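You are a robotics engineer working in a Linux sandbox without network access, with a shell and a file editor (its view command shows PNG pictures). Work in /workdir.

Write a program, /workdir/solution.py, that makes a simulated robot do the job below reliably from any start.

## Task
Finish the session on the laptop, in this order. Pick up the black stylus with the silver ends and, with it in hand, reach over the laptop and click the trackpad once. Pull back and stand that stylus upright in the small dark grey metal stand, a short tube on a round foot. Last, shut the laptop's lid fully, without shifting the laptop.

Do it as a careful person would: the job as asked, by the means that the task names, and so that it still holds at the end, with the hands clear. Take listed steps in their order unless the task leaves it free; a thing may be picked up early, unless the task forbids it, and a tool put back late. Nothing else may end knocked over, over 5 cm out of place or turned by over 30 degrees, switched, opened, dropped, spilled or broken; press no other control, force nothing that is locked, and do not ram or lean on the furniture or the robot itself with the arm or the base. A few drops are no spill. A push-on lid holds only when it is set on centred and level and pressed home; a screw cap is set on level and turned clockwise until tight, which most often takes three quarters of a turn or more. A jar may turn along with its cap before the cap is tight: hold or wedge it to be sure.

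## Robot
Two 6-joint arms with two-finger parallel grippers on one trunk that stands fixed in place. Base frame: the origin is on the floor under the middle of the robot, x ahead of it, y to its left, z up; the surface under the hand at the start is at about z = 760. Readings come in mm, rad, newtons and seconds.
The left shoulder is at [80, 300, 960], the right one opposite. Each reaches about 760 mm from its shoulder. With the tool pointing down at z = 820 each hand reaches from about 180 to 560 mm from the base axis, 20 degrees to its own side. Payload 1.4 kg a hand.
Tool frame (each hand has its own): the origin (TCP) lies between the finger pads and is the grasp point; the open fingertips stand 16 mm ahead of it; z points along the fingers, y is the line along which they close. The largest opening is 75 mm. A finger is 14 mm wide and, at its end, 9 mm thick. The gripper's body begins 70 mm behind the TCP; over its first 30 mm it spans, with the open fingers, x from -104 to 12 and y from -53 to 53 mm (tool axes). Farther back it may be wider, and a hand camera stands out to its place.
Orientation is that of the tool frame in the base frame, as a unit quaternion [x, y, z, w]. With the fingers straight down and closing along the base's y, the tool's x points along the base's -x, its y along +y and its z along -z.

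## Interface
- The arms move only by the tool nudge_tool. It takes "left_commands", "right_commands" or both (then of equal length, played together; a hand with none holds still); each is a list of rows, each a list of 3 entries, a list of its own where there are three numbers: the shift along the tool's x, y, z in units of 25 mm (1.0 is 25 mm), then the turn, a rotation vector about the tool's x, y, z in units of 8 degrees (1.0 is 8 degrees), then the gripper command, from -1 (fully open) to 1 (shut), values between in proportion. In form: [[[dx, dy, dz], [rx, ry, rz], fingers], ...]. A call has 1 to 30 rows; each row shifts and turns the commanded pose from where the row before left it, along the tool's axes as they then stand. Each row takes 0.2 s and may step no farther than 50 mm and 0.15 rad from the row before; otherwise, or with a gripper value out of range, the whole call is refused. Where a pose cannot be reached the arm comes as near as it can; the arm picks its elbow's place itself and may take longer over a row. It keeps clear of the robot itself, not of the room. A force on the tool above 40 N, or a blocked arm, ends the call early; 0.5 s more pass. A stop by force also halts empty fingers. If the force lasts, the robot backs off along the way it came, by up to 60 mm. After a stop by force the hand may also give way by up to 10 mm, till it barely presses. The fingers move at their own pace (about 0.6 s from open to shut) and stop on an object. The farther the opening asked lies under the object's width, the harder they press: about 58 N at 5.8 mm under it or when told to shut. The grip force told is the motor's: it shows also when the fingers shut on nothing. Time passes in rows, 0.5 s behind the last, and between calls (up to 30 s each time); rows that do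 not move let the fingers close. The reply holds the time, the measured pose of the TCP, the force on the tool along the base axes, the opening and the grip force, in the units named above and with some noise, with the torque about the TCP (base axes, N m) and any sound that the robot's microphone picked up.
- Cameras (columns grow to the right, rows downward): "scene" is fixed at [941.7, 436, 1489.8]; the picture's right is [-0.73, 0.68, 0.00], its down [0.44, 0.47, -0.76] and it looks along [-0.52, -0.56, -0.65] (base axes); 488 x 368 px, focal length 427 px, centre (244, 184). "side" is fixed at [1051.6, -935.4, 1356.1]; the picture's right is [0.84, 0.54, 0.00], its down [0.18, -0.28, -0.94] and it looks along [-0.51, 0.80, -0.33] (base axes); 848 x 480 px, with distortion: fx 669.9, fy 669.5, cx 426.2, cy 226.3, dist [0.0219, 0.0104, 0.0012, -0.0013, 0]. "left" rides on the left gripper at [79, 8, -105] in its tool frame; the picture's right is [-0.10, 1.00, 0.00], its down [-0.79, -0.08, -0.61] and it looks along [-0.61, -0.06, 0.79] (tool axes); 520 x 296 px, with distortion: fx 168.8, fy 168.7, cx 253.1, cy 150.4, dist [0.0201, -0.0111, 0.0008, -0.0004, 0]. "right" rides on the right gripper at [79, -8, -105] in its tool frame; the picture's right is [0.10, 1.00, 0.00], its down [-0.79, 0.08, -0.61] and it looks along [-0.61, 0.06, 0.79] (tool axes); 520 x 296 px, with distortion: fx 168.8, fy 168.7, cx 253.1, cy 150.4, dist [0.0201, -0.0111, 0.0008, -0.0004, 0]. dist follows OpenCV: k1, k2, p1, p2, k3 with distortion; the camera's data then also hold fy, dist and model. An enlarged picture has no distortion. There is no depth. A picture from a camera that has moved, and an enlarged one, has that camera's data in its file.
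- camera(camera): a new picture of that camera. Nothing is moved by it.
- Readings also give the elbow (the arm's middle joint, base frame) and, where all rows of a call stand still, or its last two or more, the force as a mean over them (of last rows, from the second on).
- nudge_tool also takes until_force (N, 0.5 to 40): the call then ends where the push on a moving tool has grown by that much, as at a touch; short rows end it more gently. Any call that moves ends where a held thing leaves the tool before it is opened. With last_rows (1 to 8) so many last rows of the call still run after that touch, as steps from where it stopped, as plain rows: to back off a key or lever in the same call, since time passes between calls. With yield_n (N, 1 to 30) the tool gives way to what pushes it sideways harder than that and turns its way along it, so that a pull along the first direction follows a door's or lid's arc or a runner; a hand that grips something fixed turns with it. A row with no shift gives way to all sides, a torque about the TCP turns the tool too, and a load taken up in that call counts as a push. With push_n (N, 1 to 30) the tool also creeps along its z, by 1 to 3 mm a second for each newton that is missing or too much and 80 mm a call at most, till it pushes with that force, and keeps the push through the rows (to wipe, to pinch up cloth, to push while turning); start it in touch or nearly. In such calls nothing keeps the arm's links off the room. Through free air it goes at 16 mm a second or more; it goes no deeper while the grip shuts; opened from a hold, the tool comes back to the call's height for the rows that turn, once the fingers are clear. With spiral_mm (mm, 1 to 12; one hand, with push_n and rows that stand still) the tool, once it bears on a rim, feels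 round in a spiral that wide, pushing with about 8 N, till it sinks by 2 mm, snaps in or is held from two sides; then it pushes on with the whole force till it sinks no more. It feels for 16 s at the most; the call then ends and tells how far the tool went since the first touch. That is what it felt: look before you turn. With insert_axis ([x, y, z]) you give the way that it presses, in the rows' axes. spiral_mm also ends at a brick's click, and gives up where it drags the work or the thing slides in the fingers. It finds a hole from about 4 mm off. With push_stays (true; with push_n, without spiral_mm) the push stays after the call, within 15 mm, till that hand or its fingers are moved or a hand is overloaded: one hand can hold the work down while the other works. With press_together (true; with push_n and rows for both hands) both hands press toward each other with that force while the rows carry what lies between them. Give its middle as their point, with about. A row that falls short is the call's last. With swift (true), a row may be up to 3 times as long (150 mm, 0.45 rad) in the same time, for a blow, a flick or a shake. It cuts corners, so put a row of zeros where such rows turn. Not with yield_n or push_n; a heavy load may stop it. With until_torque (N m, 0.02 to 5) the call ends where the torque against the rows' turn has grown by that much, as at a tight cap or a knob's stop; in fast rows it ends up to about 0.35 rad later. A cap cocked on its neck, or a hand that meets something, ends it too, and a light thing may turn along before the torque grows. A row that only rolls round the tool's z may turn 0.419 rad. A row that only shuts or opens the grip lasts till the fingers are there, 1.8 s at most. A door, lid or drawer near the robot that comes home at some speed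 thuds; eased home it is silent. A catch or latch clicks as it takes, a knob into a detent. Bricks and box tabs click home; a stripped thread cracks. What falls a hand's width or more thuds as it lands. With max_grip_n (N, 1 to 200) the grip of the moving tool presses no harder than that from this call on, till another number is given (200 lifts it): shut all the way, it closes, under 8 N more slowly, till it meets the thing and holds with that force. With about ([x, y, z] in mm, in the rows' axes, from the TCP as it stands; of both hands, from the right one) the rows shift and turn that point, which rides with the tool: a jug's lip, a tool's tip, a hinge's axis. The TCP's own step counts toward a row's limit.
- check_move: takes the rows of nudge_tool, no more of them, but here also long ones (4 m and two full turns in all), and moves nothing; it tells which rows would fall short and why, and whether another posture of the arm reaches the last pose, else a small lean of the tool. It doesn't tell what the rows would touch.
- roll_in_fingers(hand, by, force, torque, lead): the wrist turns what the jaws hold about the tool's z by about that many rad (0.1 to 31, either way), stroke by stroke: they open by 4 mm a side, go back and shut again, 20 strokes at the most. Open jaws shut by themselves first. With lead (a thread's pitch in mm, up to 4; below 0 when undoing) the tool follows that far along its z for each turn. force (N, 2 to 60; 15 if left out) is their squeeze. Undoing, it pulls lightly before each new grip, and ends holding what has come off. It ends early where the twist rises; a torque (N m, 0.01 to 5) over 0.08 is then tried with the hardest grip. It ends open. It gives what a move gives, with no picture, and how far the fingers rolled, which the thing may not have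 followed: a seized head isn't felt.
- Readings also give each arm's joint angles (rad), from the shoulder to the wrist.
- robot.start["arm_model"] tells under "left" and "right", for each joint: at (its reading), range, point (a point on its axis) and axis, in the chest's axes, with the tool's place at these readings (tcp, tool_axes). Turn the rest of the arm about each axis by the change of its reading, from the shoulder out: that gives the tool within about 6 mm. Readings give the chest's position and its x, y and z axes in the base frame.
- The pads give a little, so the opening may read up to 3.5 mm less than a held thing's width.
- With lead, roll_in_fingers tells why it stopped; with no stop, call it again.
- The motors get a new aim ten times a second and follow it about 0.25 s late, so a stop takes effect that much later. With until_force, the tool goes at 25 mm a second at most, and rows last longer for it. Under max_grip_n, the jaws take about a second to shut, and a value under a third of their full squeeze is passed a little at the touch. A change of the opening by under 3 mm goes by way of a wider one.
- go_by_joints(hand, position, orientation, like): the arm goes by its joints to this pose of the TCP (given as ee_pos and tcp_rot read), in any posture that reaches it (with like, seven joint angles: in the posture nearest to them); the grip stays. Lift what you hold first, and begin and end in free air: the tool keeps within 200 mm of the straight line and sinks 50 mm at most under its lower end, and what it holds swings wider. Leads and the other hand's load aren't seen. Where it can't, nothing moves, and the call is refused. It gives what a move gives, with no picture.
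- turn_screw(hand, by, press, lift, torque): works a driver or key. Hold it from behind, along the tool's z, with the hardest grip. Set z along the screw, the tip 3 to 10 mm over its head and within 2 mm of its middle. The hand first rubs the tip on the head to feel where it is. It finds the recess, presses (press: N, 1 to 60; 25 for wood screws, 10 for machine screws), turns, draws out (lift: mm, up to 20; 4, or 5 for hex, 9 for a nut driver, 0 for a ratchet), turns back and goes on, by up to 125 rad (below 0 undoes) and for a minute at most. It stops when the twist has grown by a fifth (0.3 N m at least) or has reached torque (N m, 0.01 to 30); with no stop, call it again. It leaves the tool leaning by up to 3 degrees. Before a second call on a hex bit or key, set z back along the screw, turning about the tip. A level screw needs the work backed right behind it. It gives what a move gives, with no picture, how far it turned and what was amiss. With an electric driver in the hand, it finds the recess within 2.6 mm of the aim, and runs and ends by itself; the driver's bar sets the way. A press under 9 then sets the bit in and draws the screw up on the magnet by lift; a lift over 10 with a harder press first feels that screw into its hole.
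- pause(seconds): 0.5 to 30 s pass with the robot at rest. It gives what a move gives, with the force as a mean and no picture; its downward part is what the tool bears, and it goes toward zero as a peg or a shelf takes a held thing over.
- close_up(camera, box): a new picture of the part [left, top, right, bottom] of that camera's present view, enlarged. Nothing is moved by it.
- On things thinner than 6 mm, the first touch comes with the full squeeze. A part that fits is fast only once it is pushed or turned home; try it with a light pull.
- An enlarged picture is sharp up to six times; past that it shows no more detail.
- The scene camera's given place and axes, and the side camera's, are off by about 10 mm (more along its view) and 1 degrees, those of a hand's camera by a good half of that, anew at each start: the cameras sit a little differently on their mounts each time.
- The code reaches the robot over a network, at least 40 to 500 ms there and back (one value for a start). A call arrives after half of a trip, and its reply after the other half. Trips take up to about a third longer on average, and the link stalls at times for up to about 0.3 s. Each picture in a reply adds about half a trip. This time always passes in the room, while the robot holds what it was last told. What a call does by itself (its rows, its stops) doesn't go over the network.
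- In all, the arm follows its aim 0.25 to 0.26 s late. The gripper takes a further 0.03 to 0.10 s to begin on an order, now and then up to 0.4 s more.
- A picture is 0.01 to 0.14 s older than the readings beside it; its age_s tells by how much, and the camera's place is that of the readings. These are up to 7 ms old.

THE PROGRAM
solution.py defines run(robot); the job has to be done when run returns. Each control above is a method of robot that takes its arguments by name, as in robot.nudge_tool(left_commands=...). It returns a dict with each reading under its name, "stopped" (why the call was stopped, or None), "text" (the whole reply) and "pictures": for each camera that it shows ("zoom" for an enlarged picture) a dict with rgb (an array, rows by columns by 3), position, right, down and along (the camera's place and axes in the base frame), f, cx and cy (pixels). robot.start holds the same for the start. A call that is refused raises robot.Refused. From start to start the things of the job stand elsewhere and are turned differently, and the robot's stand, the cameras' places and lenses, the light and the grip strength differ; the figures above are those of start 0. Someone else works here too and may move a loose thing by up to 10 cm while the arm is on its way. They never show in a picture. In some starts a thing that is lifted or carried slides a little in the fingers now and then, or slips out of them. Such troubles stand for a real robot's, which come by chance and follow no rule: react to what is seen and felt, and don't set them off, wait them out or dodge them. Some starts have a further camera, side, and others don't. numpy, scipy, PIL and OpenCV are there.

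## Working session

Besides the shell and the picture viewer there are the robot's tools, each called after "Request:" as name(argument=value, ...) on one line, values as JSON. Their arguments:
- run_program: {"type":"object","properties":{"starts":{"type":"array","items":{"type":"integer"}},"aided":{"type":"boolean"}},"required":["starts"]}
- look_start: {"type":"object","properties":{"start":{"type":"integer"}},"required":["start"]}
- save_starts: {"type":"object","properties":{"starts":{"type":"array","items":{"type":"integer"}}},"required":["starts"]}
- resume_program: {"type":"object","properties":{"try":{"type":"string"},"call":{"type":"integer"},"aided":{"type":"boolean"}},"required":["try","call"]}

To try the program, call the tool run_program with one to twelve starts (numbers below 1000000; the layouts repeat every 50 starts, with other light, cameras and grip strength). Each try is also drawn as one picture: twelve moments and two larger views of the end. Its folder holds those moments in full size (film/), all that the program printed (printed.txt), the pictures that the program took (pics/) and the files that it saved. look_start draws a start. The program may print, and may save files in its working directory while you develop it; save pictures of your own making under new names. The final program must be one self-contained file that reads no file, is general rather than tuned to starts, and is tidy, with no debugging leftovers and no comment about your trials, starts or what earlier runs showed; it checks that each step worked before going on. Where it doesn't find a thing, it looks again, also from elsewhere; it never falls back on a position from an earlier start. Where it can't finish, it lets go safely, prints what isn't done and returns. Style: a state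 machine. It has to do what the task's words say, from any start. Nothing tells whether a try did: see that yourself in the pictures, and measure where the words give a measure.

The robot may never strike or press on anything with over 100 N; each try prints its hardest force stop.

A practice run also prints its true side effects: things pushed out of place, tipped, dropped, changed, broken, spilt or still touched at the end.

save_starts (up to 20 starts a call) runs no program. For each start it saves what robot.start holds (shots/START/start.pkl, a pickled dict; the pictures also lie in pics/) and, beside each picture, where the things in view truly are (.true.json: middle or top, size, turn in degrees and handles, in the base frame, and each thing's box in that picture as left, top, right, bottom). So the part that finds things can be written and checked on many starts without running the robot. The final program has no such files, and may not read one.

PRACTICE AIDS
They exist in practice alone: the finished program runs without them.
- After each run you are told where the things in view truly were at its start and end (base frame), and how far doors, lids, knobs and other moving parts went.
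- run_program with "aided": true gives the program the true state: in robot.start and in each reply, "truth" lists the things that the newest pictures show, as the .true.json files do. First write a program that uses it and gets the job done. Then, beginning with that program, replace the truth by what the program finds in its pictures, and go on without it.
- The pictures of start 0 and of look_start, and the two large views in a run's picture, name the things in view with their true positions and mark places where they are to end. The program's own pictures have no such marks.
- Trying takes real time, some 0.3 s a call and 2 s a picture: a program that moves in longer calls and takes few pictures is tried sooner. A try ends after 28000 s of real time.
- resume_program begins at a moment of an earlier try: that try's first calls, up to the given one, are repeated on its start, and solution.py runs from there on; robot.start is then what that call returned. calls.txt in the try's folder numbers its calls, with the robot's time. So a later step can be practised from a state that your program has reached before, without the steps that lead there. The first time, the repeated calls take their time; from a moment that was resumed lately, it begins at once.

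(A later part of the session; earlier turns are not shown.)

```bash
cd /workdir; sed -n 1,520p solution.py
```

```text
"""Clicks the laptop's trackpad with the stylus, stands the stylus in its stand and shuts the lid.

The left hand works the stylus and the right hand the lid. The arms' readings are only roughly
true, so each thing is measured in the working hand's own camera just before it is touched, by
fitting its known outline to the edges in the picture. Lengths are in mm, angles in rad, and a
pose is a 4 x 4 matrix in the base frame.
"""
import itertools
from collections import Counter

import cv2
import numpy as np
from scipy.ndimage import gaussian_filter1d, minimum_filter1d
from scipy.optimize import least_squares
from scipy.spatial.transform import Rotation

TABLE = 760.0
UP = np.array([0.0, 0.0, 1.0])
DEGREE = np.pi / 180


# ---------------------------------------------------------------- geometry

def unit(vector):
    return vector / np.linalg.norm(vector, axis=-1, keepdims=True)


def heading(yaw):
    return np.array([np.cos(yaw), np.sin(yaw), 0.0])


def yaw_of(vector):
    return np.arctan2(vector[1], vector[0])


def angle_between(a, b):
    return np.arccos(np.clip(unit(a) @ unit(b), -1, 1))


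def rotation(vector):
    return cv2.Rodrigues(np.array(vector, float))[0]


def turn_of(matrix):
    return Rotation.from_matrix(matrix).as_rotvec()


def turn_onto(a, b):
    """The smallest rotation that takes direction a to direction b."""
    return rotation(unit(np.cross(a, b) + 1e-12) * angle_between(a, b))


def frame(axes, origin):
    pose = np.eye(4)
    pose[:3, :3], pose[:3, 3] = axes, origin
    return pose


def inverse(pose):
    return frame(pose[:3, :3].T, -pose[:3, :3].T @ pose[:3, 3])


def apply(pose, points):
    return np.asarray(points, float) @ pose[:3, :3].T + pose[:3, 3]


def shifted(pose, shift):
    return frame(pose[:3, :3], pose[:3, 3] + shift)


def about(point, turn):
    return frame(turn, point - turn @ point)


def on_table(x, y, yaw=0.0):
    return frame(rotation(yaw * UP), [x, y, TABLE])


def pointing(yaw, pitch):
    """Tool axes with the fingers heading along yaw, pitched down, and the camera underneath."""
    z = np.cos(pitch) * heading(yaw) - np.sin(pitch) * UP
    y = np.cross(UP, heading(yaw))
    return np.column_stack([np.cross(y, z), y, z])


def corners(xs, ys, zs):
    return np.array(list(itertools.product(xs, ys, zs)), float)


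def grid(xs, ys, step, height):
    return corners(np.arange(*xs, step), np.arange(*ys, step), [height])


# ---------------------------------------------------------------- pictures

DARK, BRIGHT, GREY, BLUE = range(4)


class View:
    """A picture and the pose of the camera that took it."""

    def __init__(self, picture, pose=None):
        self.rgb = np.asarray(picture["rgb"], np.float32)
        self.size = np.array(self.rgb.shape[1::-1])
        self.focal = np.array([picture["f"], picture.get("fy", picture["f"])], float)
        self.centre = np.array([picture["cx"], picture["cy"]], float)
        self.dist = np.array(picture.get("dist", np.zeros(5)), float)
        self.pose = camera_pose(picture) if pose is None else pose
        self.hidden = np.zeros(self.rgb.shape[:2], np.float32)
        red, green, blue = np.moveaxis(self.rgb, 2, 0)
        light = np.sqrt(0.6 * red + 0.4 * green + 20)
        warmth = (red - blue) / (red + blue + 30)
        # One channel for each kind of edge; each rises from the thing's inside outward.
        self.channels = np.dstack([light / 8, -light / 8, 2 * warmth, -blue / 150])

    @property
    def eye(self):
        return self.pose[:3, 3]

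    def project(self, points):
        local = apply(inverse(self.pose), points)
        xy = local[..., :2] / np.maximum(local[..., 2:], 1.0)
        x, y = xy[..., 0], xy[..., 1]
        k1, k2, p1, p2, _ = self.dist
        r2 = np.minimum(x * x + y * y, 3.5)
        gain = 1 + k1 * r2 + k2 * r2 * r2
        bent = np.stack([x * gain + 2 * p1 * x * y + p2 * (r2 + 2 * x * x),
                         y * gain + 2 * p2 * x * y + p1 * (r2 + 2 * y * y)], -1)
        return np.clip(bent * self.focal + self.centre, -2e4, 2e4)

    def scale(self, points):
        """Pixels per millimetre at these points."""
        return self.focal[0] / np.maximum((points - self.eye) @ self.pose[:3, 2], 20.0)

    def sample(self, image, pixels, outside=0.0):
        flat = pixels.reshape(-1, 2).astype(np.float32) - 0.5
        table = np.pad(flat, ((0, -len(flat) % 512), (0, 0))).reshape(-1, 512, 2)
        values = cv2.remap(image, table, None, cv2.INTER_LINEAR,
                           borderMode=cv2.BORDER_CONSTANT, borderValue=(outside,) * 4)
        return values.reshape(-1, *image.shape[2:])[:len(flat)].reshape(pixels.shape[:-1] + image.shape[2:])

    def shows(self, pixels):
        return self.sample(self.hidden, pixels, 1.0) < 0.01

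    def hide(self, points):
        """Marks the convex body with these corners as standing in the way."""
        hull = cv2.convexHull(np.round(self.project(points)).astype(np.int32))
        cv2.fillConvexPoly(self.hidden, hull, 1.0)


def camera_pose(picture):
    axes = np.column_stack([picture["right"], picture["down"], picture["along"]])
    return frame(Rotation.from_matrix(axes).as_matrix(), picture["position"])


def segment(start, end, outward, kind, count):
    """Edge samples along a line: rows of point, tangent, outward direction and kind."""
    start, end = np.array(start, float), np.array(end, float)
    points = start + np.outer((np.arange(count) + 0.5) / count, end - start)
    return np.hstack([points, np.tile([*unit(end - start), *outward, kind], (count, 1))])


def arc(height, radius, angles, kind):
    """Edge samples on a circle round the z axis."""
    radial = np.column_stack([np.cos(angles), np.sin(angles), 0 * angles])
    return np.column_stack([radius * radial + height * UP, np.cross(UP, radial), radial, np.full(len(angles), kind)])


def flanks(eye, low, high, kind, count):
    """The two outlines, seen from eye, of a cone between two (height, radius) rings."""
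    slope = (high[1] - low[1]) / (high[0] - low[0])
    spread = np.arccos(np.clip((low[1] + slope * (eye[2] - low[0])) / np.hypot(*eye[:2]), -1, 1))
    sides = [heading(np.arctan2(eye[1], eye[0]) + sign * spread) for sign in (1, -1)]
    return np.vstack([segment(low[1] * side + low[0] * UP, high[1] * side + high[0] * UP, side, kind, count)
                      for side in sides])


def moved(edges, pose):
    return np.column_stack([apply(pose, edges[:, :3]), edges[:, 3:6] @ pose[:3, :3].T,
                            edges[:, 6:9] @ pose[:3, :3].T, edges[:, 9]])


def search_edges(view, edges, reach):
    """Looks across each edge sample, reach mm either way, for the step in the picture.

    Returns which samples are in view, the pixels found, their normals and scales, and the steps' strengths.
    """
    points, kinds = edges[:, :3], edges[:, 9].astype(int)
    pixels = view.project(points)
    along = unit(view.project(points + 0.1 * edges[:, 3:6]) - pixels + 1e-9)
    normals = along[:, ::-1] * [1, -1]
    outward = view.project(points + 0.1 * edges[:, 6:9]) - pixels
    normals *= np.where(np.sum(outward * normals, 1) < 0, -1, 1)[:, None]
    scale = view.scale(points)
    span = np.clip(reach * scale, 1.5, 70.0)
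    steps = np.arange(-int(span.max()) - 4, int(span.max()) + 4.1, 0.5)
    lines = pixels[:, None] + steps[:, None] * normals[:, None]
    profile = sum(view.sample(view.channels, lines + k * along[:, None]) for k in (-1.5, 0, 1.5)) / 3
    rise = 6 * gaussian_filter1d(profile[np.arange(len(points)), :, kinds], 2.0, axis=1, order=1)
    clear = minimum_filter1d(view.shows(lines).astype(np.uint8), 13, axis=1) > 0
    off = np.abs(steps) / span[:, None]
    best = np.argmax(np.where(clear & (off <= 1), rise * (1 - 0.4 * off ** 2), -9), axis=1)
    best = np.clip(best, 1, len(steps) - 2)
    before, peak, after = (rise[np.arange(len(points)), best + k] for k in (-1, 0, 1))
    shift = np.clip(0.5 * (after - before) / np.maximum(2 * peak - before - after, 1e-6), -1, 1)
    found = pixels + (steps[best] + 0.5 * shift)[:, None] * normals
    seen = clear[:, len(steps) // 2]
    return seen, found, normals, scale, seen * np.clip(peak / 0.2 - 0.2, 0, 1)


class Fit:
    """Fits a thing's pose, and perhaps one more number, to the edges that a view shows.

    outline(eye, extra) gives the thing's edge samples in its own frame. spread is how far the
    first guess may be off: shifts along the thing's axes, turns about them at the point pivot,
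    then the extra number. Each round seeks the edges within the next of reaches. seen is the
    share of the samples that are in view, support the share of those that lie on an edge.
    also lists further close-ups from the same place.
    """

    def __init__(self, view, outline, pose, spread, reaches, extra=0.0, pivot=(0.0, 0.0, 0.0), also=()):
        views, spread = [view, *also], np.array(spread, float)
        state = np.zeros(len(spread))

        def placed(x):
            return pose @ shifted(about(np.array(pivot), rotation(x[3:6])), x[:3]), extra + x[6:].sum()

        def edges(x):
            where, number = placed(x)
            return moved(outline(eye, number), where)

        def misses(x):
            points = edges(x)[:, :3]
            return np.sum((np.vstack([each.project(points) for each in views]) - found) * normals, 1)

        for reach in reaches:
            eye = apply(inverse(placed(state)[0]), view.eye)
            searches = [search_edges(each, edges(state), reach) for each in views]
            seen, found, normals, scale, strength = (np.concatenate(part) for part in zip(*searches))
            miss = misses(state)
            slopes = np.column_stack([(misses(state + 1e-3 * spread * axis) - miss) / 1e-3
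                                      for axis in np.eye(len(spread))])
            step = np.zeros(len(spread))
            for width in (0.8, 0.5, 0.3, 0.25):
                tolerance = np.maximum(width * reach * scale, 0.7)
                weight = strength / (1 + ((miss + slopes @ step) / tolerance) ** 2) ** 2 / (2 * tolerance) ** 2
                step = -np.linalg.solve(slopes.T @ (weight[:, None] * slopes) + np.eye(len(spread)),
                                        slopes.T @ (weight * miss) + state / spread)
            state = state + step * spread
        agrees = strength * (np.abs(misses(state)) < np.maximum(1.2, 0.3 * scale))
        self.pose, self.extra = placed(state)
        self.seen = seen.reshape(len(views), -1).any(0).mean()
        self.support = agrees.sum() / max(seen.sum(), 1)

    def good(self, support, seen):
        return self.support >= support and self.seen >= seen


def contrast(view, edges, shifts, gap, cap=0.5, share=0.5):
    """How well edge samples lie on steps in the picture, up to 1, when moved by each of the shifts.

    A step counts up to cap, and the samples lose if less than share of them is in view.
    """
    points, outward, kinds = edges[:, :3] + np.array(shifts)[..., None, :], edges[:, 6:9], edges[:, 9]
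    outer, inner = view.project(points + gap * outward), view.project(points - gap * outward)
    rise = view.sample(view.channels, outer) - view.sample(view.channels, inner)
    rise = np.clip(rise[..., np.arange(len(kinds)), kinds.astype(int)], -0.25, cap) / cap
    shown = view.shows(outer) & view.shows(inner)
    return np.sum(rise * shown, -1) / np.maximum(shown.sum(-1), share * len(kinds))


def slide_onto(view, outline, pose, radius, turns=(0.0,), gap=1.2):
    """Slides and turns an outline across the picture to where it best covers the edges."""
    edges = moved(outline(apply(inverse(pose), view.eye), 0.0), pose)
    middle = edges[:, :3].mean(0)
    sight = unit(middle - view.eye)
    across = unit(np.cross(sight, view.pose[:3, 1]))
    shifts = grid((-radius, radius), (-radius, radius), gap, 0) @ [across, np.cross(sight, across), sight]
    options = []
    for turn in turns:
        spin = about(middle, rotation(turn * sight))
        score = contrast(view, moved(edges, spin), shifts, gap)
        options.append((score.max(), shifted(spin @ pose, shifts[score.argmax()])))
    return max(options, key=lambda option: option[0])[1]


def best_apart(places, scores, floor, apart, count):
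    """Indices of the best scores above floor whose places lie apart from each other."""
    scores, chosen = scores.copy(), []
    while len(chosen) < count and scores.size and scores.max() > floor:
        chosen.append(scores.argmax())
        scores[np.linalg.norm(places - places[chosen[-1]], axis=1) < apart] = -np.inf
    return chosen


# ---------------------------------------------------------------- the things

# Laptop frame: origin on the table under the hinge's middle, x toward the back.
# Lid frame: origin on the hinge, the lid reaches along -x, z points out of its back.
DECK_FRONT, DECK_SLOPE, LAPTOP_HALF_WIDTH = -223.6, 0.029, 163.6
LID_LENGTH, LID_BACK, LID_OPEN = 224.0, 11.5, 96 * DEGREE
# Stylus frame: origin at the tip, z toward the cap.
STYLUS_LENGTH, STYLUS_RADIUS, BARREL = 122.0, 4.65, (15.05, 88.3)
# Stand frame: origin under the middle of the foot, z up.
STAND_HEIGHT, STAND_FLOOR, FOOT_RADIUS = 50.0, 8.0, 24.0
# Outline of an open finger as the hand's camera sees it, in the tool frame: from, to, outward.
FINGER_EDGES = np.array([((3.7, 40.5, 14.6), (3.6, 45.1, -10.3), (0, 1, 0)),
                         ((3.4, 38.2, 16.2), (3.4, 40.4, 17.2), (0, 0, 1)),
                         ((3.1, 37.6, 16.2), (-6.6, 37.6, 16.1), (0, -1, 0)),
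                         ((-8.7, 37.6, 14.5), (-19.9, 37.6, 2.0), (0, -1, 0))])


def deck(x, y):
    return np.array([x, y, 13.5 + DECK_SLOPE * x])


TRACKPAD = deck(-171.0, 0.0)


def lid_frame(opened):
    return frame(rotation([0, opened - DECK_SLOPE, 0]), [0, 0, 9.0])


def laptop_outline(_eye, opened):
    """The keyboard's, the deck's and the lit screen's borders."""
    base = [segment(deck(-122.5, -130), deck(-122.5, 130), (-1, 0, 0), DARK, 16),
            segment(deck(-14.8, -115), deck(-14.8, 115), (1, 0, 0), DARK, 10),
            segment(deck(DECK_FRONT, -150), deck(DECK_FRONT, 150), (-1, 0, 0), GREY, 14)]
    screen = [segment((-24.9, -140, 6.4), (-24.9, 140, 6.4), (1, 0, 0), BLUE, 16),
              segment((-203.6, -140, 6.4), (-203.6, 140, 6.4), (-1, 0, 0), BLUE, 16)]
    for side in (1, -1):
        rim = side * LAPTOP_HALF_WIDTH
        base += [segment(deck(-120, side * 138), deck(-30, side * 138), (0, side, 0), DARK, 7),
                 segment(deck(-205, rim), deck(-30, rim), (0, side, 0), GREY, 10)]
        screen += [segment((-30, side * 143.7, 6.4), (-190, side * 143.7, 6.4), (0, side, 0), BLUE, 12)]
    return np.vstack(base + [moved(np.vstack(screen), lid_frame(opened))])


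def lid_outline(_eye, opened):
    """The rim of the lid, for when it is nearly shut."""
    rim = [segment((-LID_LENGTH, -140, 6), (-LID_LENGTH, 140, 6), (-1, 0, 0), GREY, 16),
           segment((0, -140, 9), (0, 140, 9), (1, 0, 0), GREY, 10)]
    rim += [segment((-205, side * LAPTOP_HALF_WIDTH, 6), (-20, side * LAPTOP_HALF_WIDTH, 6), (0, side, 0), GREY, 10)
            for side in (1, -1)]
    return moved(np.vstack(rim), lid_frame(opened))


def stand_outline(eye, _extra=0.0):
    def angles(first, last, count):
        return yaw_of(eye) + np.linspace(first, last, count) * DEGREE

    # From low down, the ridge round the mouth hides the bore's near rim and the tube's far rim.
    low = eye[2] - STAND_HEIGHT < 0.7 * np.hypot(*eye[:2])
    ridge, bore, tube = (STAND_HEIGHT, 8.46), (48.6, 6.64), (48.6, 10.37)
    return np.vstack([
        flanks(eye, (22.0, 11.69), (47.0, 10.37), DARK, 12),
        arc(*bore, angles(110, 250, 10), DARK),
        arc(*ridge, angles(-32, 32, 6), DARK) if low else arc(*bore, angles(-70, 70, 6), DARK),
        arc(*tube, angles(-70, 70, 8), BRIGHT),
        arc(*(ridge if low else tube), angles(120, 240, 6), GREY),
        arc(0.0, FOOT_RADIUS, angles(-80, 80, 12), DARK),
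        arc(5.0, FOOT_RADIUS, np.r_[angles(95, 130, 4), angles(-130, -95, 4)], GREY)])


def band(eye, height, radius, outward, kind, count=6, width=40):
    """The near part of a ring round the stylus, where its colour changes."""
    edges = arc(height, radius, yaw_of(eye) + np.linspace(-width, width, count) * DEGREE, kind)
    edges[:, 6:9] = outward * UP
    return edges


def barrel(eye, low, high, count):
    return flanks(eye, (low, STYLUS_RADIUS), (high, STYLUS_RADIUS), DARK, count)


def nib(eye):
    """The rubber tip, and the borders of the silver cone behind it."""
    sight = unit(eye - 3.0 * UP)
    side = unit(np.cross(UP, sight))
    angles = np.linspace(-70, 70, 7)[:, None] * DEGREE
    outward = np.cos(angles) * np.cross(side, sight) + np.sin(angles) * side
    dome = np.column_stack([3.0 * (UP + outward), np.cross(sight, outward), outward, np.full(7, DARK)])
    return np.vstack([dome, band(eye, 3.1, 3.0, 1, DARK, 4), band(eye, BARREL[0], STYLUS_RADIUS, -1, DARK, 8)])


def lying_outline(eye, _extra=0.0):
    return np.vstack([nib(eye), barrel(eye, 19, 84, 14), band(eye, BARREL[1], STYLUS_RADIUS, 1, DARK, 10),
                      flanks(eye, (92, 4.8), (118, 4.8), GREY, 3)])


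def held_outline(eye, bleed):
    """The front part of the stylus, and the barrel's far end that shows between the fingers.

    Blur makes black things look thinner, by bleed mm a side.
    """
    edges = np.vstack([nib(eye), barrel(eye, 18, 48, 14), band(eye, BARREL[1], STYLUS_RADIUS, 1, DARK, 7, 25)])
    edges[:, :3] -= bleed * edges[:, 6:9]
    return edges


def standing_outline(eye, _extra=0.0):
    return np.vstack([barrel(eye, 50, 84, 12), band(eye, BARREL[1], STYLUS_RADIUS, 1, DARK)])


def fingers_outline(_eye, _extra=0.0):
    return np.vstack([segment(*(edge * [1, side, 1]), DARK, 6) for edge in FINGER_EDGES for side in (1, -1)])


def lying_stylus(middle, yaw):
    """The stylus's pose with its cap toward yaw."""
    z = heading(yaw)
    return frame(np.column_stack([UP, np.cross(z, UP), z]), middle - z * STYLUS_LENGTH / 2)


def middle_of(stylus):
    return apply(stylus, UP * STYLUS_LENGTH / 2)


def levelled_stand(stand):
    """The upright stand that has its mouth where this one has."""
    return frame(np.eye(3), apply(stand, STAND_HEIGHT * UP) - STAND_HEIGHT * UP)


def find_laptop(view):
    """Searches the table for the blue keys and screen; returns a good Fit or None."""
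    red, _, blue = np.moveaxis(view.rgb, 2, 0)
    keys, screen = (cv2.GaussianBlur(mask.astype(np.float32), (0, 0), 3)
                    for mask in ((blue > red) & (blue < 130), (blue > red + 45) & (blue >= 130)))
    key_points = np.array([deck(x, y) for x in (-110, -70, -30) for y in (-120, -60, 0, 60, 120)])
    screen_points = apply(lid_frame(LID_OPEN), corners((-185, -115, -40), (-125, -60, 0, 60, 125), [6]))
    places = grid((400, 900), (-450, 350), 12, TABLE)
    options = []
    for yaw in np.arange(-40, 41, 10) * DEGREE:
        turn = rotation(yaw * UP)
        score = sum(view.sample(mask, view.project(places[:, None] + points @ turn.T)).mean(1)
                    for mask, points in ((keys, key_points), (screen, screen_points)))
        options.append((score.max(), frame(turn, places[score.argmax()])))
    for score, guess in sorted(options, key=lambda option: -option[0])[:3]:
        if score > 0.4:
            rough = Fit(view, laptop_outline, guess, [40, 40, 25, 0.08, 0.08, 0.15], (45, 30, 20, 12),
                        LID_OPEN, deck(-80, 0))
            fit = fit_laptop(view, rough.pose, LID_OPEN, 0.2, (16, 10, 6, 3))
            if fit:
                return fit
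    return None


def fit_laptop(view, guess, opened, swing, reaches=(20, 14, 9, 5, 3, 2), seen=0.35):
    fit = Fit(view, laptop_outline, guess, [15, 15, 15, 0.04, 0.04, 0.04, swing], reaches, opened, deck(-80, 0))
    return fit if fit.good(0.7, seen) else None


def stylus_guesses(view, places):
    """Poses of dark bars on these places that have a lighter, grey stretch at either end."""
    def probe(points):
        return view.sample(view.channels, view.project(points))

    places = places[view.shows(view.project(places))] + STYLUS_RADIUS * UP
    if not len(places):
        return []
    ring = np.array([13 * heading(yaw) for yaw in np.arange(8) * np.pi / 4])
    darker = np.median(probe(places[:, None] + ring)[..., DARK], axis=1) - probe(places)[:, DARK]
    places = places[np.argsort(-darker)[:1200]]
    template = corners((-50, -38, -23, -8, 7, 22, 36, 45, 54), (0, -11, 11), [0])
    yaws = np.arange(0, 360, 5) * DEGREE
    scores = []
    for yaw in yaws:
        seen = probe(places[:, None] + template @ rotation(yaw * UP).T).reshape(len(places), 9, 3, 4)
        step = seen[:, :, 1:].min(2) - seen[:, :, 0]
        dark = np.clip(step[:, 1:6, DARK], -0.3, 0.5).mean(1)
        grey = np.clip(step[:, [0, 6, 7, 8], GREY], -0.1, 0.3).mean(1)
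        light = seen[:, :, 0, DARK]
        lighter = np.clip(light[:, [0, 6, 7, 8]] - light[:, 1:6].mean(1, keepdims=True), -0.2, 0.4).mean(1)
        scores.append(dark + np.minimum(0.5 * (grey + lighter), dark))
    scores = np.array(scores)
    chosen = best_apart(places, scores.max(0), 0.3, 40, 3)
    return [lying_stylus(places[i], yaws[scores[:, i].argmax()]) for i in chosen]


def stylus_marks(view, stylus):
    """How clearly the rubber tip, the barrel's two ends and its flanks show at this pose."""
    eye = apply(inverse(stylus), view.eye)
    marks = [(nib(eye)[:11], 1.5), (band(eye, BARREL[0], STYLUS_RADIUS, -1, DARK), 2.5),
             (band(eye, BARREL[1], STYLUS_RADIUS, 1, DARK), 2.5), (barrel(eye, 19, 78, 10), 4.0)]
    return [contrast(view, moved(edges, stylus), np.zeros(3), gap, cap=0.3) for edges, gap in marks]


def fit_lying_stylus(view, guess, slack):
    """Tries the stylus both ways round near the guess; returns the better Fit if it is good, else None."""
    middle, turns = UP * STYLUS_LENGTH / 2, np.arange(-6, 7, 3) * DEGREE
    fits = [Fit(view, lying_outline, slide_onto(view, lying_outline, pose, slack, turns, 1.8),
                [10, 10, 10, 0.1, 0.06, 1e-4], (6, 4, 3, 2, 1.2, 0.8), pivot=middle)
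            for pose in (guess, guess @ about(middle, rotation([np.pi, 0, 0])))]
    fit = max(fits, key=lambda fit: fit.support + np.mean(stylus_marks(view, fit.pose)))
    return fit if fit.good(0.42, 0.6) and min(stylus_marks(view, fit.pose)[1:]) > 0.45 else None


def stand_guesses(view, places):
    """Poses on these places at which the stand's outline matches best."""
    places = places[view.shows(view.project(places + 35 * UP))]
    scores = np.zeros(len(places))
    # Places that lie near each other show the stand from about the same side.
    _, patches = np.unique(places // 60, axis=0, return_inverse=True)
    for patch in np.unique(patches):
        members = patches.ravel() == patch
        edges = stand_outline(view.eye - places[members].mean(0))
        scores[members] = contrast(view, edges, places[members], gap=3.0, cap=0.15, share=0.8)
    return [on_table(*places[i, :2]) for i in best_apart(places, scores, 0.5, 30, 3)]


def fit_stand(view, guess, slack, lean=0.03):
    pose = slide_onto(view, stand_outline, guess, slack)
    fit = Fit(view, stand_outline, pose, [8, 8, 8, lean, lean, 1e-4], (3, 2, 1.5, 1, 0.7), pivot=UP * STAND_HEIGHT)
    return fit if fit.good(0.62, 0.5) else None


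def stands_in(view, stand):
    """Whether the view shows the stylus upright in the stand and down on its floor."""
    holder = fit_stand(view, stand, 18)
    if holder is None:
```

```bash
cd /workdir; sed -n 520,930p solution.py
```

```text
    if holder is None:
        return False
    guess = slide_onto(view, standing_outline, shifted(holder.pose, STAND_FLOOR * UP), 6)
    fit = Fit(view, standing_outline, guess, [2, 2, 5, 0.07, 0.07, 1e-4], (4, 3, 2, 1.2, 0.8), pivot=40 * UP)
    tip, cap = apply(inverse(holder.pose) @ fit.pose, [0 * UP, STYLUS_LENGTH * UP])
    return fit.good(0.6, 0.6) and np.linalg.norm(tip - STAND_FLOOR * UP) < 12 and angle_between(cap - tip, UP) < 0.25


# ---------------------------------------------------------------- the arms

WRIST = np.array([-44.0, 0.0, -166.4])
SHOULDER_OFFSET, UPPER_ARM, FOREARM, WRIST_LINK, ELBOW_BEND = 20.0, 264.0, 252.2, 73.9, 0.24
JOINTS_LOW = np.array([-2.5, -1.53, 0.4, -1.536, -1.536, -2.06])
JOINTS_HIGH = np.array([2.5, 2.05, 3.05, 1.536, 1.536, 2.06])
JOINT_STIFFNESS = np.array([80, 80, 80, 10, 10, 10]) * 1000.0
JOINT_PLAY = np.array([0.015, 0.05, 0.035, 0.035, 0.03, 0.03])
FINGERTIP, WIDE_OPEN, RUN_UP = 16.0, 75.0, 36.0


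class Setback(Exception):
    """A step did not work out; the state machine decides how to go on."""


def skeleton(joints, base):
    """The elbow, the fourth joint, the wrist's middle, the fifth joint's axis and the tool's pose."""
    out = heading(joints[0])
    side = np.array([-out[1], out[0], 0.0])

    def leaning(angle):
        return np.sin(angle) * out + np.cos(angle) * UP

    elbow = base + SHOULDER_OFFSET * out + UPPER_ARM * leaning(joints[1])
    fourth = elbow + FOREARM * leaning(joints[1] + joints[2] - ELBOW_BEND)
    link, fifth = leaning(joints[1:4].sum()), leaning(joints[1:4].sum() + np.pi / 2)
    wrist = fourth + WRIST_LINK * link
    z = np.cos(joints[4]) * link + np.sin(joints[4]) * side
    y = np.cos(joints[4]) * side - np.sin(joints[4]) * link
    cos, sin = np.cos(joints[5]), np.sin(joints[5])
    axes = np.column_stack([cos * fifth + sin * y, cos * y - sin * fifth, z])
    return elbow, fourth, wrist, fifth, frame(axes, wrist - axes @ WRIST)


def tool_pose(joints, base):
    return skeleton(joints, base)[-1]


def solve_joints(pose, base):
    """Joint angles, elbow up, for this tool pose; out of reach, the elbow comes out straight."""
    wrist, x, z = apply(pose, WRIST) - base, pose[:3, 0], pose[:3, 2]
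    out = heading(yaw_of(wrist))
    side = np.array([-out[1], out[0], 0.0])
    pitch, swing = np.arctan2(z @ out, z[2]) % (2 * np.pi), np.arcsin(np.clip(z @ side, -1, 1))
    link, fifth = np.sin(pitch) * out + np.cos(pitch) * UP, np.cos(pitch) * out - np.sin(pitch) * UP
    roll = np.arctan2(x @ (np.cos(swing) * side - np.sin(swing) * link), x @ fifth)
    fourth = wrist - WRIST_LINK * link - SHOULDER_OFFSET * out
    bend = np.arccos(np.clip((fourth @ fourth - UPPER_ARM ** 2 - FOREARM ** 2) / (2 * UPPER_ARM * FOREARM), -1, 1))
    shoulder = (np.arctan2(fourth @ out, fourth[2])
                - np.arctan2(FOREARM * np.sin(bend), UPPER_ARM + FOREARM * np.cos(bend)))
    return np.array([yaw_of(wrist), shoulder, bend + ELBOW_BEND, pitch - shoulder - bend - ELBOW_BEND, swing, roll])


class Arm:
    """One arm with its gripper and camera. Its poses are corrected for the joints' offsets."""

    def __init__(self, robot, side):
        self.robot, self.side = robot, side
        points = np.array(robot.start["arm_model"][side]["point"]) + robot.start["chest position"]
        self.base = np.array([points[0, 0], points[0, 1], points[1, 2]])
        self.offsets = np.zeros(6)
        self.take(robot.start)
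        self.aim = self.read_joints
        self.mount = inverse(self.pose) @ camera_pose(robot.start["pictures"][side])
        self.lens = robot.start["pictures"][side]
        self.grip = -1.0
        self.clicks = 0

    def take(self, reply):
        """Takes over this arm's readings from a reply."""
        turn, place, opening = (reply[f"{self.side}_{name}"] for name in ("tcp_rot", "ee_pos", "opening"))
        self.read_joints = self.solve(frame(Rotation.from_quat(turn).as_matrix(), place))
        self.opening = float(opening)

    def ask(self, control, **arguments):
        try:
            return control(**arguments)
        except self.robot.Refused as refusal:
            raise Setback(f"the robot refused: {refusal}") from refusal

    @property
    def joints(self):
        return self.read_joints + self.offsets

    @property
    def pose(self):
        return tool_pose(self.joints, self.base)

    def solve(self, pose):
        return solve_joints(pose, self.base)

    def leeway(self, pose):
        """How far the joint nearest to its limit stays from it at this pose."""
        joints = self.solve(pose) - self.offsets
        return min(np.min(joints - JOINTS_LOW), np.min(JOINTS_HIGH - joints))

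    # Motion. The joints are soft, so the aim (what they are told) differs from where they are.

    def play(self, rows):
        for first in range(0, len(rows), 30):
            reply = self.ask(self.robot.nudge_tool, **{f"{self.side}_commands": rows[first:first + 30]})
            self.take(reply)
            self.aim = self.read_joints
            self.clicks += sum(line.count("click") for line in reply["text"].splitlines() if "heard" in line)
            if reply["stopped"]:
                raise Setback(reply["stopped"])

    def follow(self, path, step, loaded=False):
        """Leads the aim through these joint vectors, by at most step mm a row.

        In free air the next move is reckoned from where the arm has got to. Under load it is
        reckoned from the aim, so that the push is known and can be taken back.
        """
        rows, aim = [], self.aim
        for joints in path:
            start, aim = aim, np.clip(joints - self.offsets, JOINTS_LOW - 0.05, JOINTS_HIGH)
            for count in itertools.count(1):
                poses = [tool_pose(between, self.base) for between in np.linspace(start, aim, count + 1)]
                moves = [inverse(a) @ b for a, b in zip(poses, poses[1:])]
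                if all(np.linalg.norm(move[:3, 3]) <= step and np.trace(move[:3, :3]) >= 1 + 2 * np.cos(0.12)
                       for move in moves):
                    break
            rows += [[(move[:3, 3] / 25).tolist(), (turn_of(move[:3, :3]) / (8 * DEGREE)).tolist(), self.grip]
                     for move in moves]
        self.play(rows)
        if loaded:
            self.aim = aim

    def straight(self, target, step=15, loaded=False):
        start = self.pose
        shift, turn = target[:3, 3] - start[:3, 3], turn_of(target[:3, :3] @ start[:3, :3].T)
        count = int(max(np.linalg.norm(shift) / step, np.linalg.norm(turn) / 0.1)) + 1
        poses = [frame(rotation(turn * part) @ start[:3, :3], start[:3, 3] + shift * part)
                 for part in np.arange(1, count + 1) / count]
        self.follow([self.solve(pose) for pose in poses], 1.5 * step, loaded)

    def settle(self, origin, target, point, within, tries=3):
        """Comes down from origin onto target until this point of the tool is that near its place.

        A joint sticks until its aim has crossed its play. So each try takes a run-up, and friction
        then holds all joints back just as it will in the downward move that follows.
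        """
        goal = self.solve(target)
        back = self.solve(origin) - goal
        run_up = goal + np.copysign(np.maximum(np.abs(back), JOINT_PLAY), back)
        for _ in range(tries):
            shoulder_first = self.joints + np.minimum(run_up - self.joints, 0) * [0, 1, 0, 0, 0, 0]
            self.follow([shoulder_first, run_up, goal + 0.6 * back, goal + 0.3 * back, goal], 8)
            if np.linalg.norm(apply(self.pose, point) - apply(target, point)) < within:
                break

    def deflection(self, joints, point, force):
        """How far the aim must lie beyond these joint angles for a tool point to exert this force."""
        place = apply(tool_pose(joints, self.base), point)
        levers = np.array([apply(tool_pose(joints + 1e-4 * axis, self.base), point) - place for axis in np.eye(6)])
        return levers @ force / 1e-4 / JOINT_STIFFNESS

    def fingers(self, opening, pace=WIDE_OPEN):
        """Sets the fingers' opening, by at most pace mm a row, while the arm holds still."""
        steps = np.linspace(self.opening, opening, int(abs(opening - self.opening) / pace) + 2)[1:]
        grips = np.clip(1 - 2 * np.r_[steps, [opening] * 3] / WIDE_OPEN, -1, 1).tolist()
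        self.grip = grips[-1]
        self.play([[[0, 0, 0], [0, 0, 0], grip] for grip in grips])

    # Seeing.

    def view_of(self, picture, mask=True):
        pose, half = self.pose, self.opening / 2
        view = View(picture, pose @ self.mount)
        if mask:
            for side in (1, -1):
                tip = corners((-6, 7), (side * (half - 1), side * (half + 6)), [FINGERTIP + 2])
                root = corners((-45, 12), (side * (half - 1), side * (half + 30)), [-48])
                view.hide(apply(pose, np.vstack([tip, root])))
            view.hide(apply(pose, corners((-104, 12), (-half - 40, half + 40), (-100, -48))))
        return view

    def look(self, points=None, mask=True):
        """A new picture: the whole view, or a close-up that takes in these points."""
        if points is None:
            picture = self.ask(self.robot.camera, camera=self.side)["pictures"][self.side]
        else:
            whole = self.view_of(self.lens, mask=False)
            pixels = whole.project(points)
            low, high = np.clip(pixels.min(0), 0, whole.size), np.clip(pixels.max(0), 0, whole.size)
            half = whole.size / 2 * np.clip(np.max((high - low) / whole.size), 1 / 6, 0.98)
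            middle = np.clip((low + high) / 2, half, whole.size - half)
            box = np.round(np.r_[middle - half, middle + half]).astype(int).tolist()
            picture = self.ask(self.robot.close_up, camera=self.side, box=box)["pictures"]["zoom"]
        return self.view_of(picture, mask)

    def calibrate_mount(self):
        """Finds how the camera sits on the hand from the open fingers; tells whether it did."""
        pose = self.pose
        view = self.look(apply(pose, corners([0], (-66, 66), (-35, 38))), mask=False)
        guesses = [shifted(pose, depth * unit(pose[:3, 3] - view.eye)) for depth in (-12, 0, 12)]
        fit = max((Fit(view, fingers_outline, slide_onto(view, fingers_outline, guess, 18, gap=2.0),
                       [7, 7, 7, 0.01, 0.01, 0.01], (5, 4, 3, 2, 1, 0.7)) for guess in guesses),
                  key=lambda fit: fit.support)
        if fit.good(0.7, 0.7):
            self.mount = inverse(fit.pose) @ view.pose
        return fit.good(0.7, 0.7)

    def calibrate_joints(self, sightings):
        """Finds the joints' offsets that make the laptop lie level and in one place in all sightings.

        A sighting is the joint readings and the laptop's pose in the camera. Returns its true pose.
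        """
        def misses(x):
            errors = [inverse(on_table(*x[6:])) @ tool_pose(joints + x[:6], self.base) @ self.mount @ seen
                      for joints, seen in sightings]
            return np.concatenate([x[:6] / [0.001, 0.01, 0.01, 0.05, 0.05, 0.05]]
                                  + [np.r_[error[:3, 3] / 4, turn_of(error[:3, :3]) / 0.008] for error in errors])

        rough = tool_pose(sightings[0][0], self.base) @ self.mount @ sightings[0][1]
        x = least_squares(misses, np.r_[np.zeros(6), rough[:2, 3], yaw_of(rough[:3, 0])],
                          x_scale=[0.01] * 6 + [5, 5, 0.01]).x
        self.offsets = x[:6]
        return on_table(*x[6:])


# ---------------------------------------------------------------- planning

DECK_BOX = ((DECK_FRONT, -LAPTOP_HALF_WIDTH, -20), (12, LAPTOP_HALF_WIDTH, 13))
LID_BOX = ((-LID_LENGTH, -LAPTOP_HALF_WIDTH, 3), (0, LAPTOP_HALF_WIDTH, LID_BACK))
# The stylus is pinched PINCH ahead of the TCP and GRIP_PLACE from its tip. For the work the
# fingers lean toward the tip, so that the camera clears the table when the stylus is upright.
PINCH, GRIP_PLACE, WORK_LEAN = 15.0, 64.0, 23 * DEGREE
PICK_OPENING, GENTLE = 34.0, 4.5
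HOOK_OVERLAP, HOOK_SIDEWAYS = 38.0, -70.0


def box_distance(points, low, high):
    return np.linalg.norm(points - np.clip(points, low, high), axis=-1)


class Desk:
    """Where the things are believed to be; None stands for not known."""

    def __init__(self):
        self.laptop = self.stand = self.stylus = None
        self.opened = LID_OPEN
        self.stand_top = STAND_HEIGHT

    @property
    def lid(self):
        return self.laptop @ lid_frame(self.opened)

    @property
    def stylus_on_deck(self):
        if self.stylus is None:
            return False
        x, y, _ = apply(inverse(self.laptop), middle_of(self.stylus))
        return DECK_FRONT < x < 0 and abs(y) < LAPTOP_HALF_WIDTH

    def distance(self, points):
        """How far each point is from the laptop and the stand."""
        gaps = [np.full(len(points), np.inf)]
        if self.laptop is not None:
            gaps += [box_distance(apply(inverse(self.laptop), points), *DECK_BOX),
                     box_distance(apply(inverse(self.lid), points), *LID_BOX)]
        if self.stand is not None:
            x, y, z = apply(inverse(self.stand), points).T
            section = np.column_stack([np.hypot(x, y), z])
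            gaps += [box_distance(section, (0, -20), size) for size in ((FOOT_RADIUS, 12), (12, self.stand_top))]
        return np.min(gaps, axis=0)


def clearance(arm, desk, joints, opening):
    """The least gap between the arm, taken as a set of balls, and what is on the desk."""
    elbow, fourth, wrist, fifth, pose = skeleton(joints, arm.base)
    fingers = [(x, side * (opening / 2 + y), z, radius)
               for x, y, z, radius in ((0, 3, 10, 7), (-1, 5, -4, 9), (-8, 9, -22, 12), (-20, 14, -44, 18))
               for side in (1, -1)]
    body = [(x, y, -80, 22) for x in (-84, -46, -8) for y in (-34, 0, 34)]
    hand = np.array(fingers + body + [(82, 0, -110, 22), (35, 0, -125, 20), (-44, 0, -125, 36)])
    links = [wrist - 35 * fifth, wrist + 35 * fifth] + [fourth + part * (elbow - fourth) for part in (0, 0.3, 0.6)]
    centres = np.vstack([apply(pose, hand[:, :3]), links])
    radii = np.r_[hand[:, 3], np.full(len(links), 38)]
    # The fingers may come down to whatever the stylus lies on.
    over_table = (centres[:, 2] - TABLE - radii)[len(fingers):]
    from_things = (desk.distance(centres) - radii)[len(fingers) if desk.stylus_on_deck else 0:]
    return min(over_table.min(), from_things.min())


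def comfort(arm, desk, poses, opening):
    """From 1 where the arm has ample room at all of these poses, down to 0 where it has none."""
    leeway = min(arm.leeway(pose) for pose in poses) / 0.25
    if leeway <= 0:
        return 0.0
    return min(1.0, leeway, *(clearance(arm, desk, arm.solve(pose), opening) / 18 for pose in poses))


def easiest(options, rate, floor=0.25):
    """Of (cost, option) pairs, the option whose rating less its cost is best; None if none will do."""
    best, best_score = None, -np.inf
    for cost, option in sorted(options, key=lambda pair: pair[0]):
        if 1 - cost <= best_score:
            break
        rating = rate(option)
        if rating > floor and rating - cost > best_score:
            best, best_score = option, rating - cost
    return best


def rest_pose(arm):
    """The hand drawn back and up on its own side."""
    side = np.sign(arm.base[1])
    return frame(pointing(0.1 * side, 65 * DEGREE), arm.base + [260, 40 * side, 70])


def route(arm, desk, target, load=()):
    """Joint vectors that lead to target clear of the desk; load lists points held in the tool."""
    def room(joints):
        gap = clearance(arm, desk, joints, arm.opening)
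        points = apply(tool_pose(joints, arm.base), np.vstack([FINGERTIP * UP, *load]))
        return min(gap, desk.distance(points).min() - 5, points[:, 2].min() - TABLE)

    start, goal = arm.joints, arm.solve(target)
    rise, drop = (arm.solve(shifted(pose, 70 * UP)) for pose in (arm.pose, target))
    rest = arm.solve(rest_pose(arm))
    needed = min(30, room(start), room(goal)) - 4
    for way in ([], [drop], [rise, drop], [rest], [rise, rest, drop]):
        stops = [start, *way, goal]
        if all(room(a + (b - a) * part) > needed for a, b in zip(stops, stops[1:]) for part in np.linspace(0, 1, 16)):
            return stops[1:]
    raise Setback("there is no clear way")


def hold(facing, lean, roll=0.0, place=GRIP_PLACE):
    """The tool's pose in the lying stylus's frame; facing 1 has the camera on the tip's side."""
    axes = np.array([[0, 0, -1], [0, -facing, 0], [-facing, 0, 0]]) @ rotation([roll, 0, 0]) @ rotation([0, lean, 0])
    return frame(axes, place * UP - PINCH * axes[:, 2])


WORK_HOLDS = [(abs(more) / 15, hold(1, WORK_LEAN + more * DEGREE)) for more in (0, -2, 3)]
FETCH_HOLDS = [(abs(lean) / 120 + abs(roll) / 25 + abs(place - 62) / 80,
                hold(facing, lean * DEGREE, roll * DEGREE, place))
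               for facing in (1, -1) for lean in (22, 12, 0, -12, -24, -34, -42)
               for roll in (0, 10, -10, 18, -18) for place in (62, 40)]


def above(grasp, height):
    """The pose from which the hand comes down to a grasp."""
    way = UP - grasp[:3, 2] if grasp[2, 0] < 0 else UP
    return shifted(grasp, height * way / way[2])


def grasp_comfort(arm, desk, stylus, tool):
    grasp = stylus @ tool
    return comfort(arm, desk, [grasp, above(grasp, 30), above(grasp, 65)], PICK_OPENING)


def choose_hold(arm, desk, holds):
    return easiest(holds, lambda tool: grasp_comfort(arm, desk, desk.stylus, tool))


def choose_spot(arm, desk, tool):
    """Where to lay the stylus, held as tool says, so that it can be taken up for the work."""
    def rate(stylus):
        room = desk.distance(apply(stylus, np.outer((0, 0.5, 1), STYLUS_LENGTH * UP))).min() / 60
        for option in (WORK_HOLDS[0][1], tool):
            room = min(room, grasp_comfort(arm, desk, stylus, option)) if room > 0 else 0
        return room

    places = apply(desk.laptop, grid((DECK_FRONT - 45, -60), (LAPTOP_HALF_WIDTH + 70, LAPTOP_HALF_WIDTH + 280), 35, 0))
    places[:, 2] = TABLE + STYLUS_RADIUS
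    options = [(np.linalg.norm((place - arm.pose[:3, 3])[:2]) / 2000
                + abs((yaw - yaw_of(place - arm.base) + np.pi) % (2 * np.pi) - np.pi) / 20, lying_stylus(place, yaw))
               for place in places for yaw in np.arange(-180, 180, 15) * DEGREE]
    return easiest(options, rate)


def upright(held, tip, yaw):
    """The tool's pose that has the held stylus upright with its tip at this point."""
    axes = pointing(yaw, WORK_LEAN)
    axes = turn_onto(axes @ held[:3, 2], UP) @ axes
    return frame(axes, tip - axes @ held[:3, 3])


def choose_heading(arm, desk, held, tip, rise):
    """From which side the hand best brings the upright stylus's tip down to this point."""
    def rate(yaw):
        poses = [upright(held, tip + height * UP, yaw) for height in (0, rise / 2, rise)]
        return comfort(arm, desk, poses, 2 * STYLUS_RADIUS)

    straight_out = yaw_of(tip - arm.base)
    return easiest([(abs(turn) / 100, straight_out + turn * DEGREE) for turn in range(-40, 41, 8)], rate, 0.15)


def stand_viewpoints(arm, desk):
    """Poses from which the camera looks past the open fingers at the stand and what stands in it."""
    middle = apply(desk.stand, 60 * UP)
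    for pitch, turn in ((55, 0), (45, -20), (45, 20), (30, 0)):
        axes = pointing(yaw_of(middle - arm.base) + turn * DEGREE, pitch * DEGREE)
        pose = frame(axes, middle - axes @ (15, 0, 135))
        if comfort(arm, desk, [pose], WIDE_OPEN) > 0.4:
            yield pose


def hook(arm, desk, opened, lift=0.0):
    """The tool's pose, as steep as the arm can reach, with the shut fingers laid over the lid's edge."""
    lid = desk.laptop @ lid_frame(opened)
```

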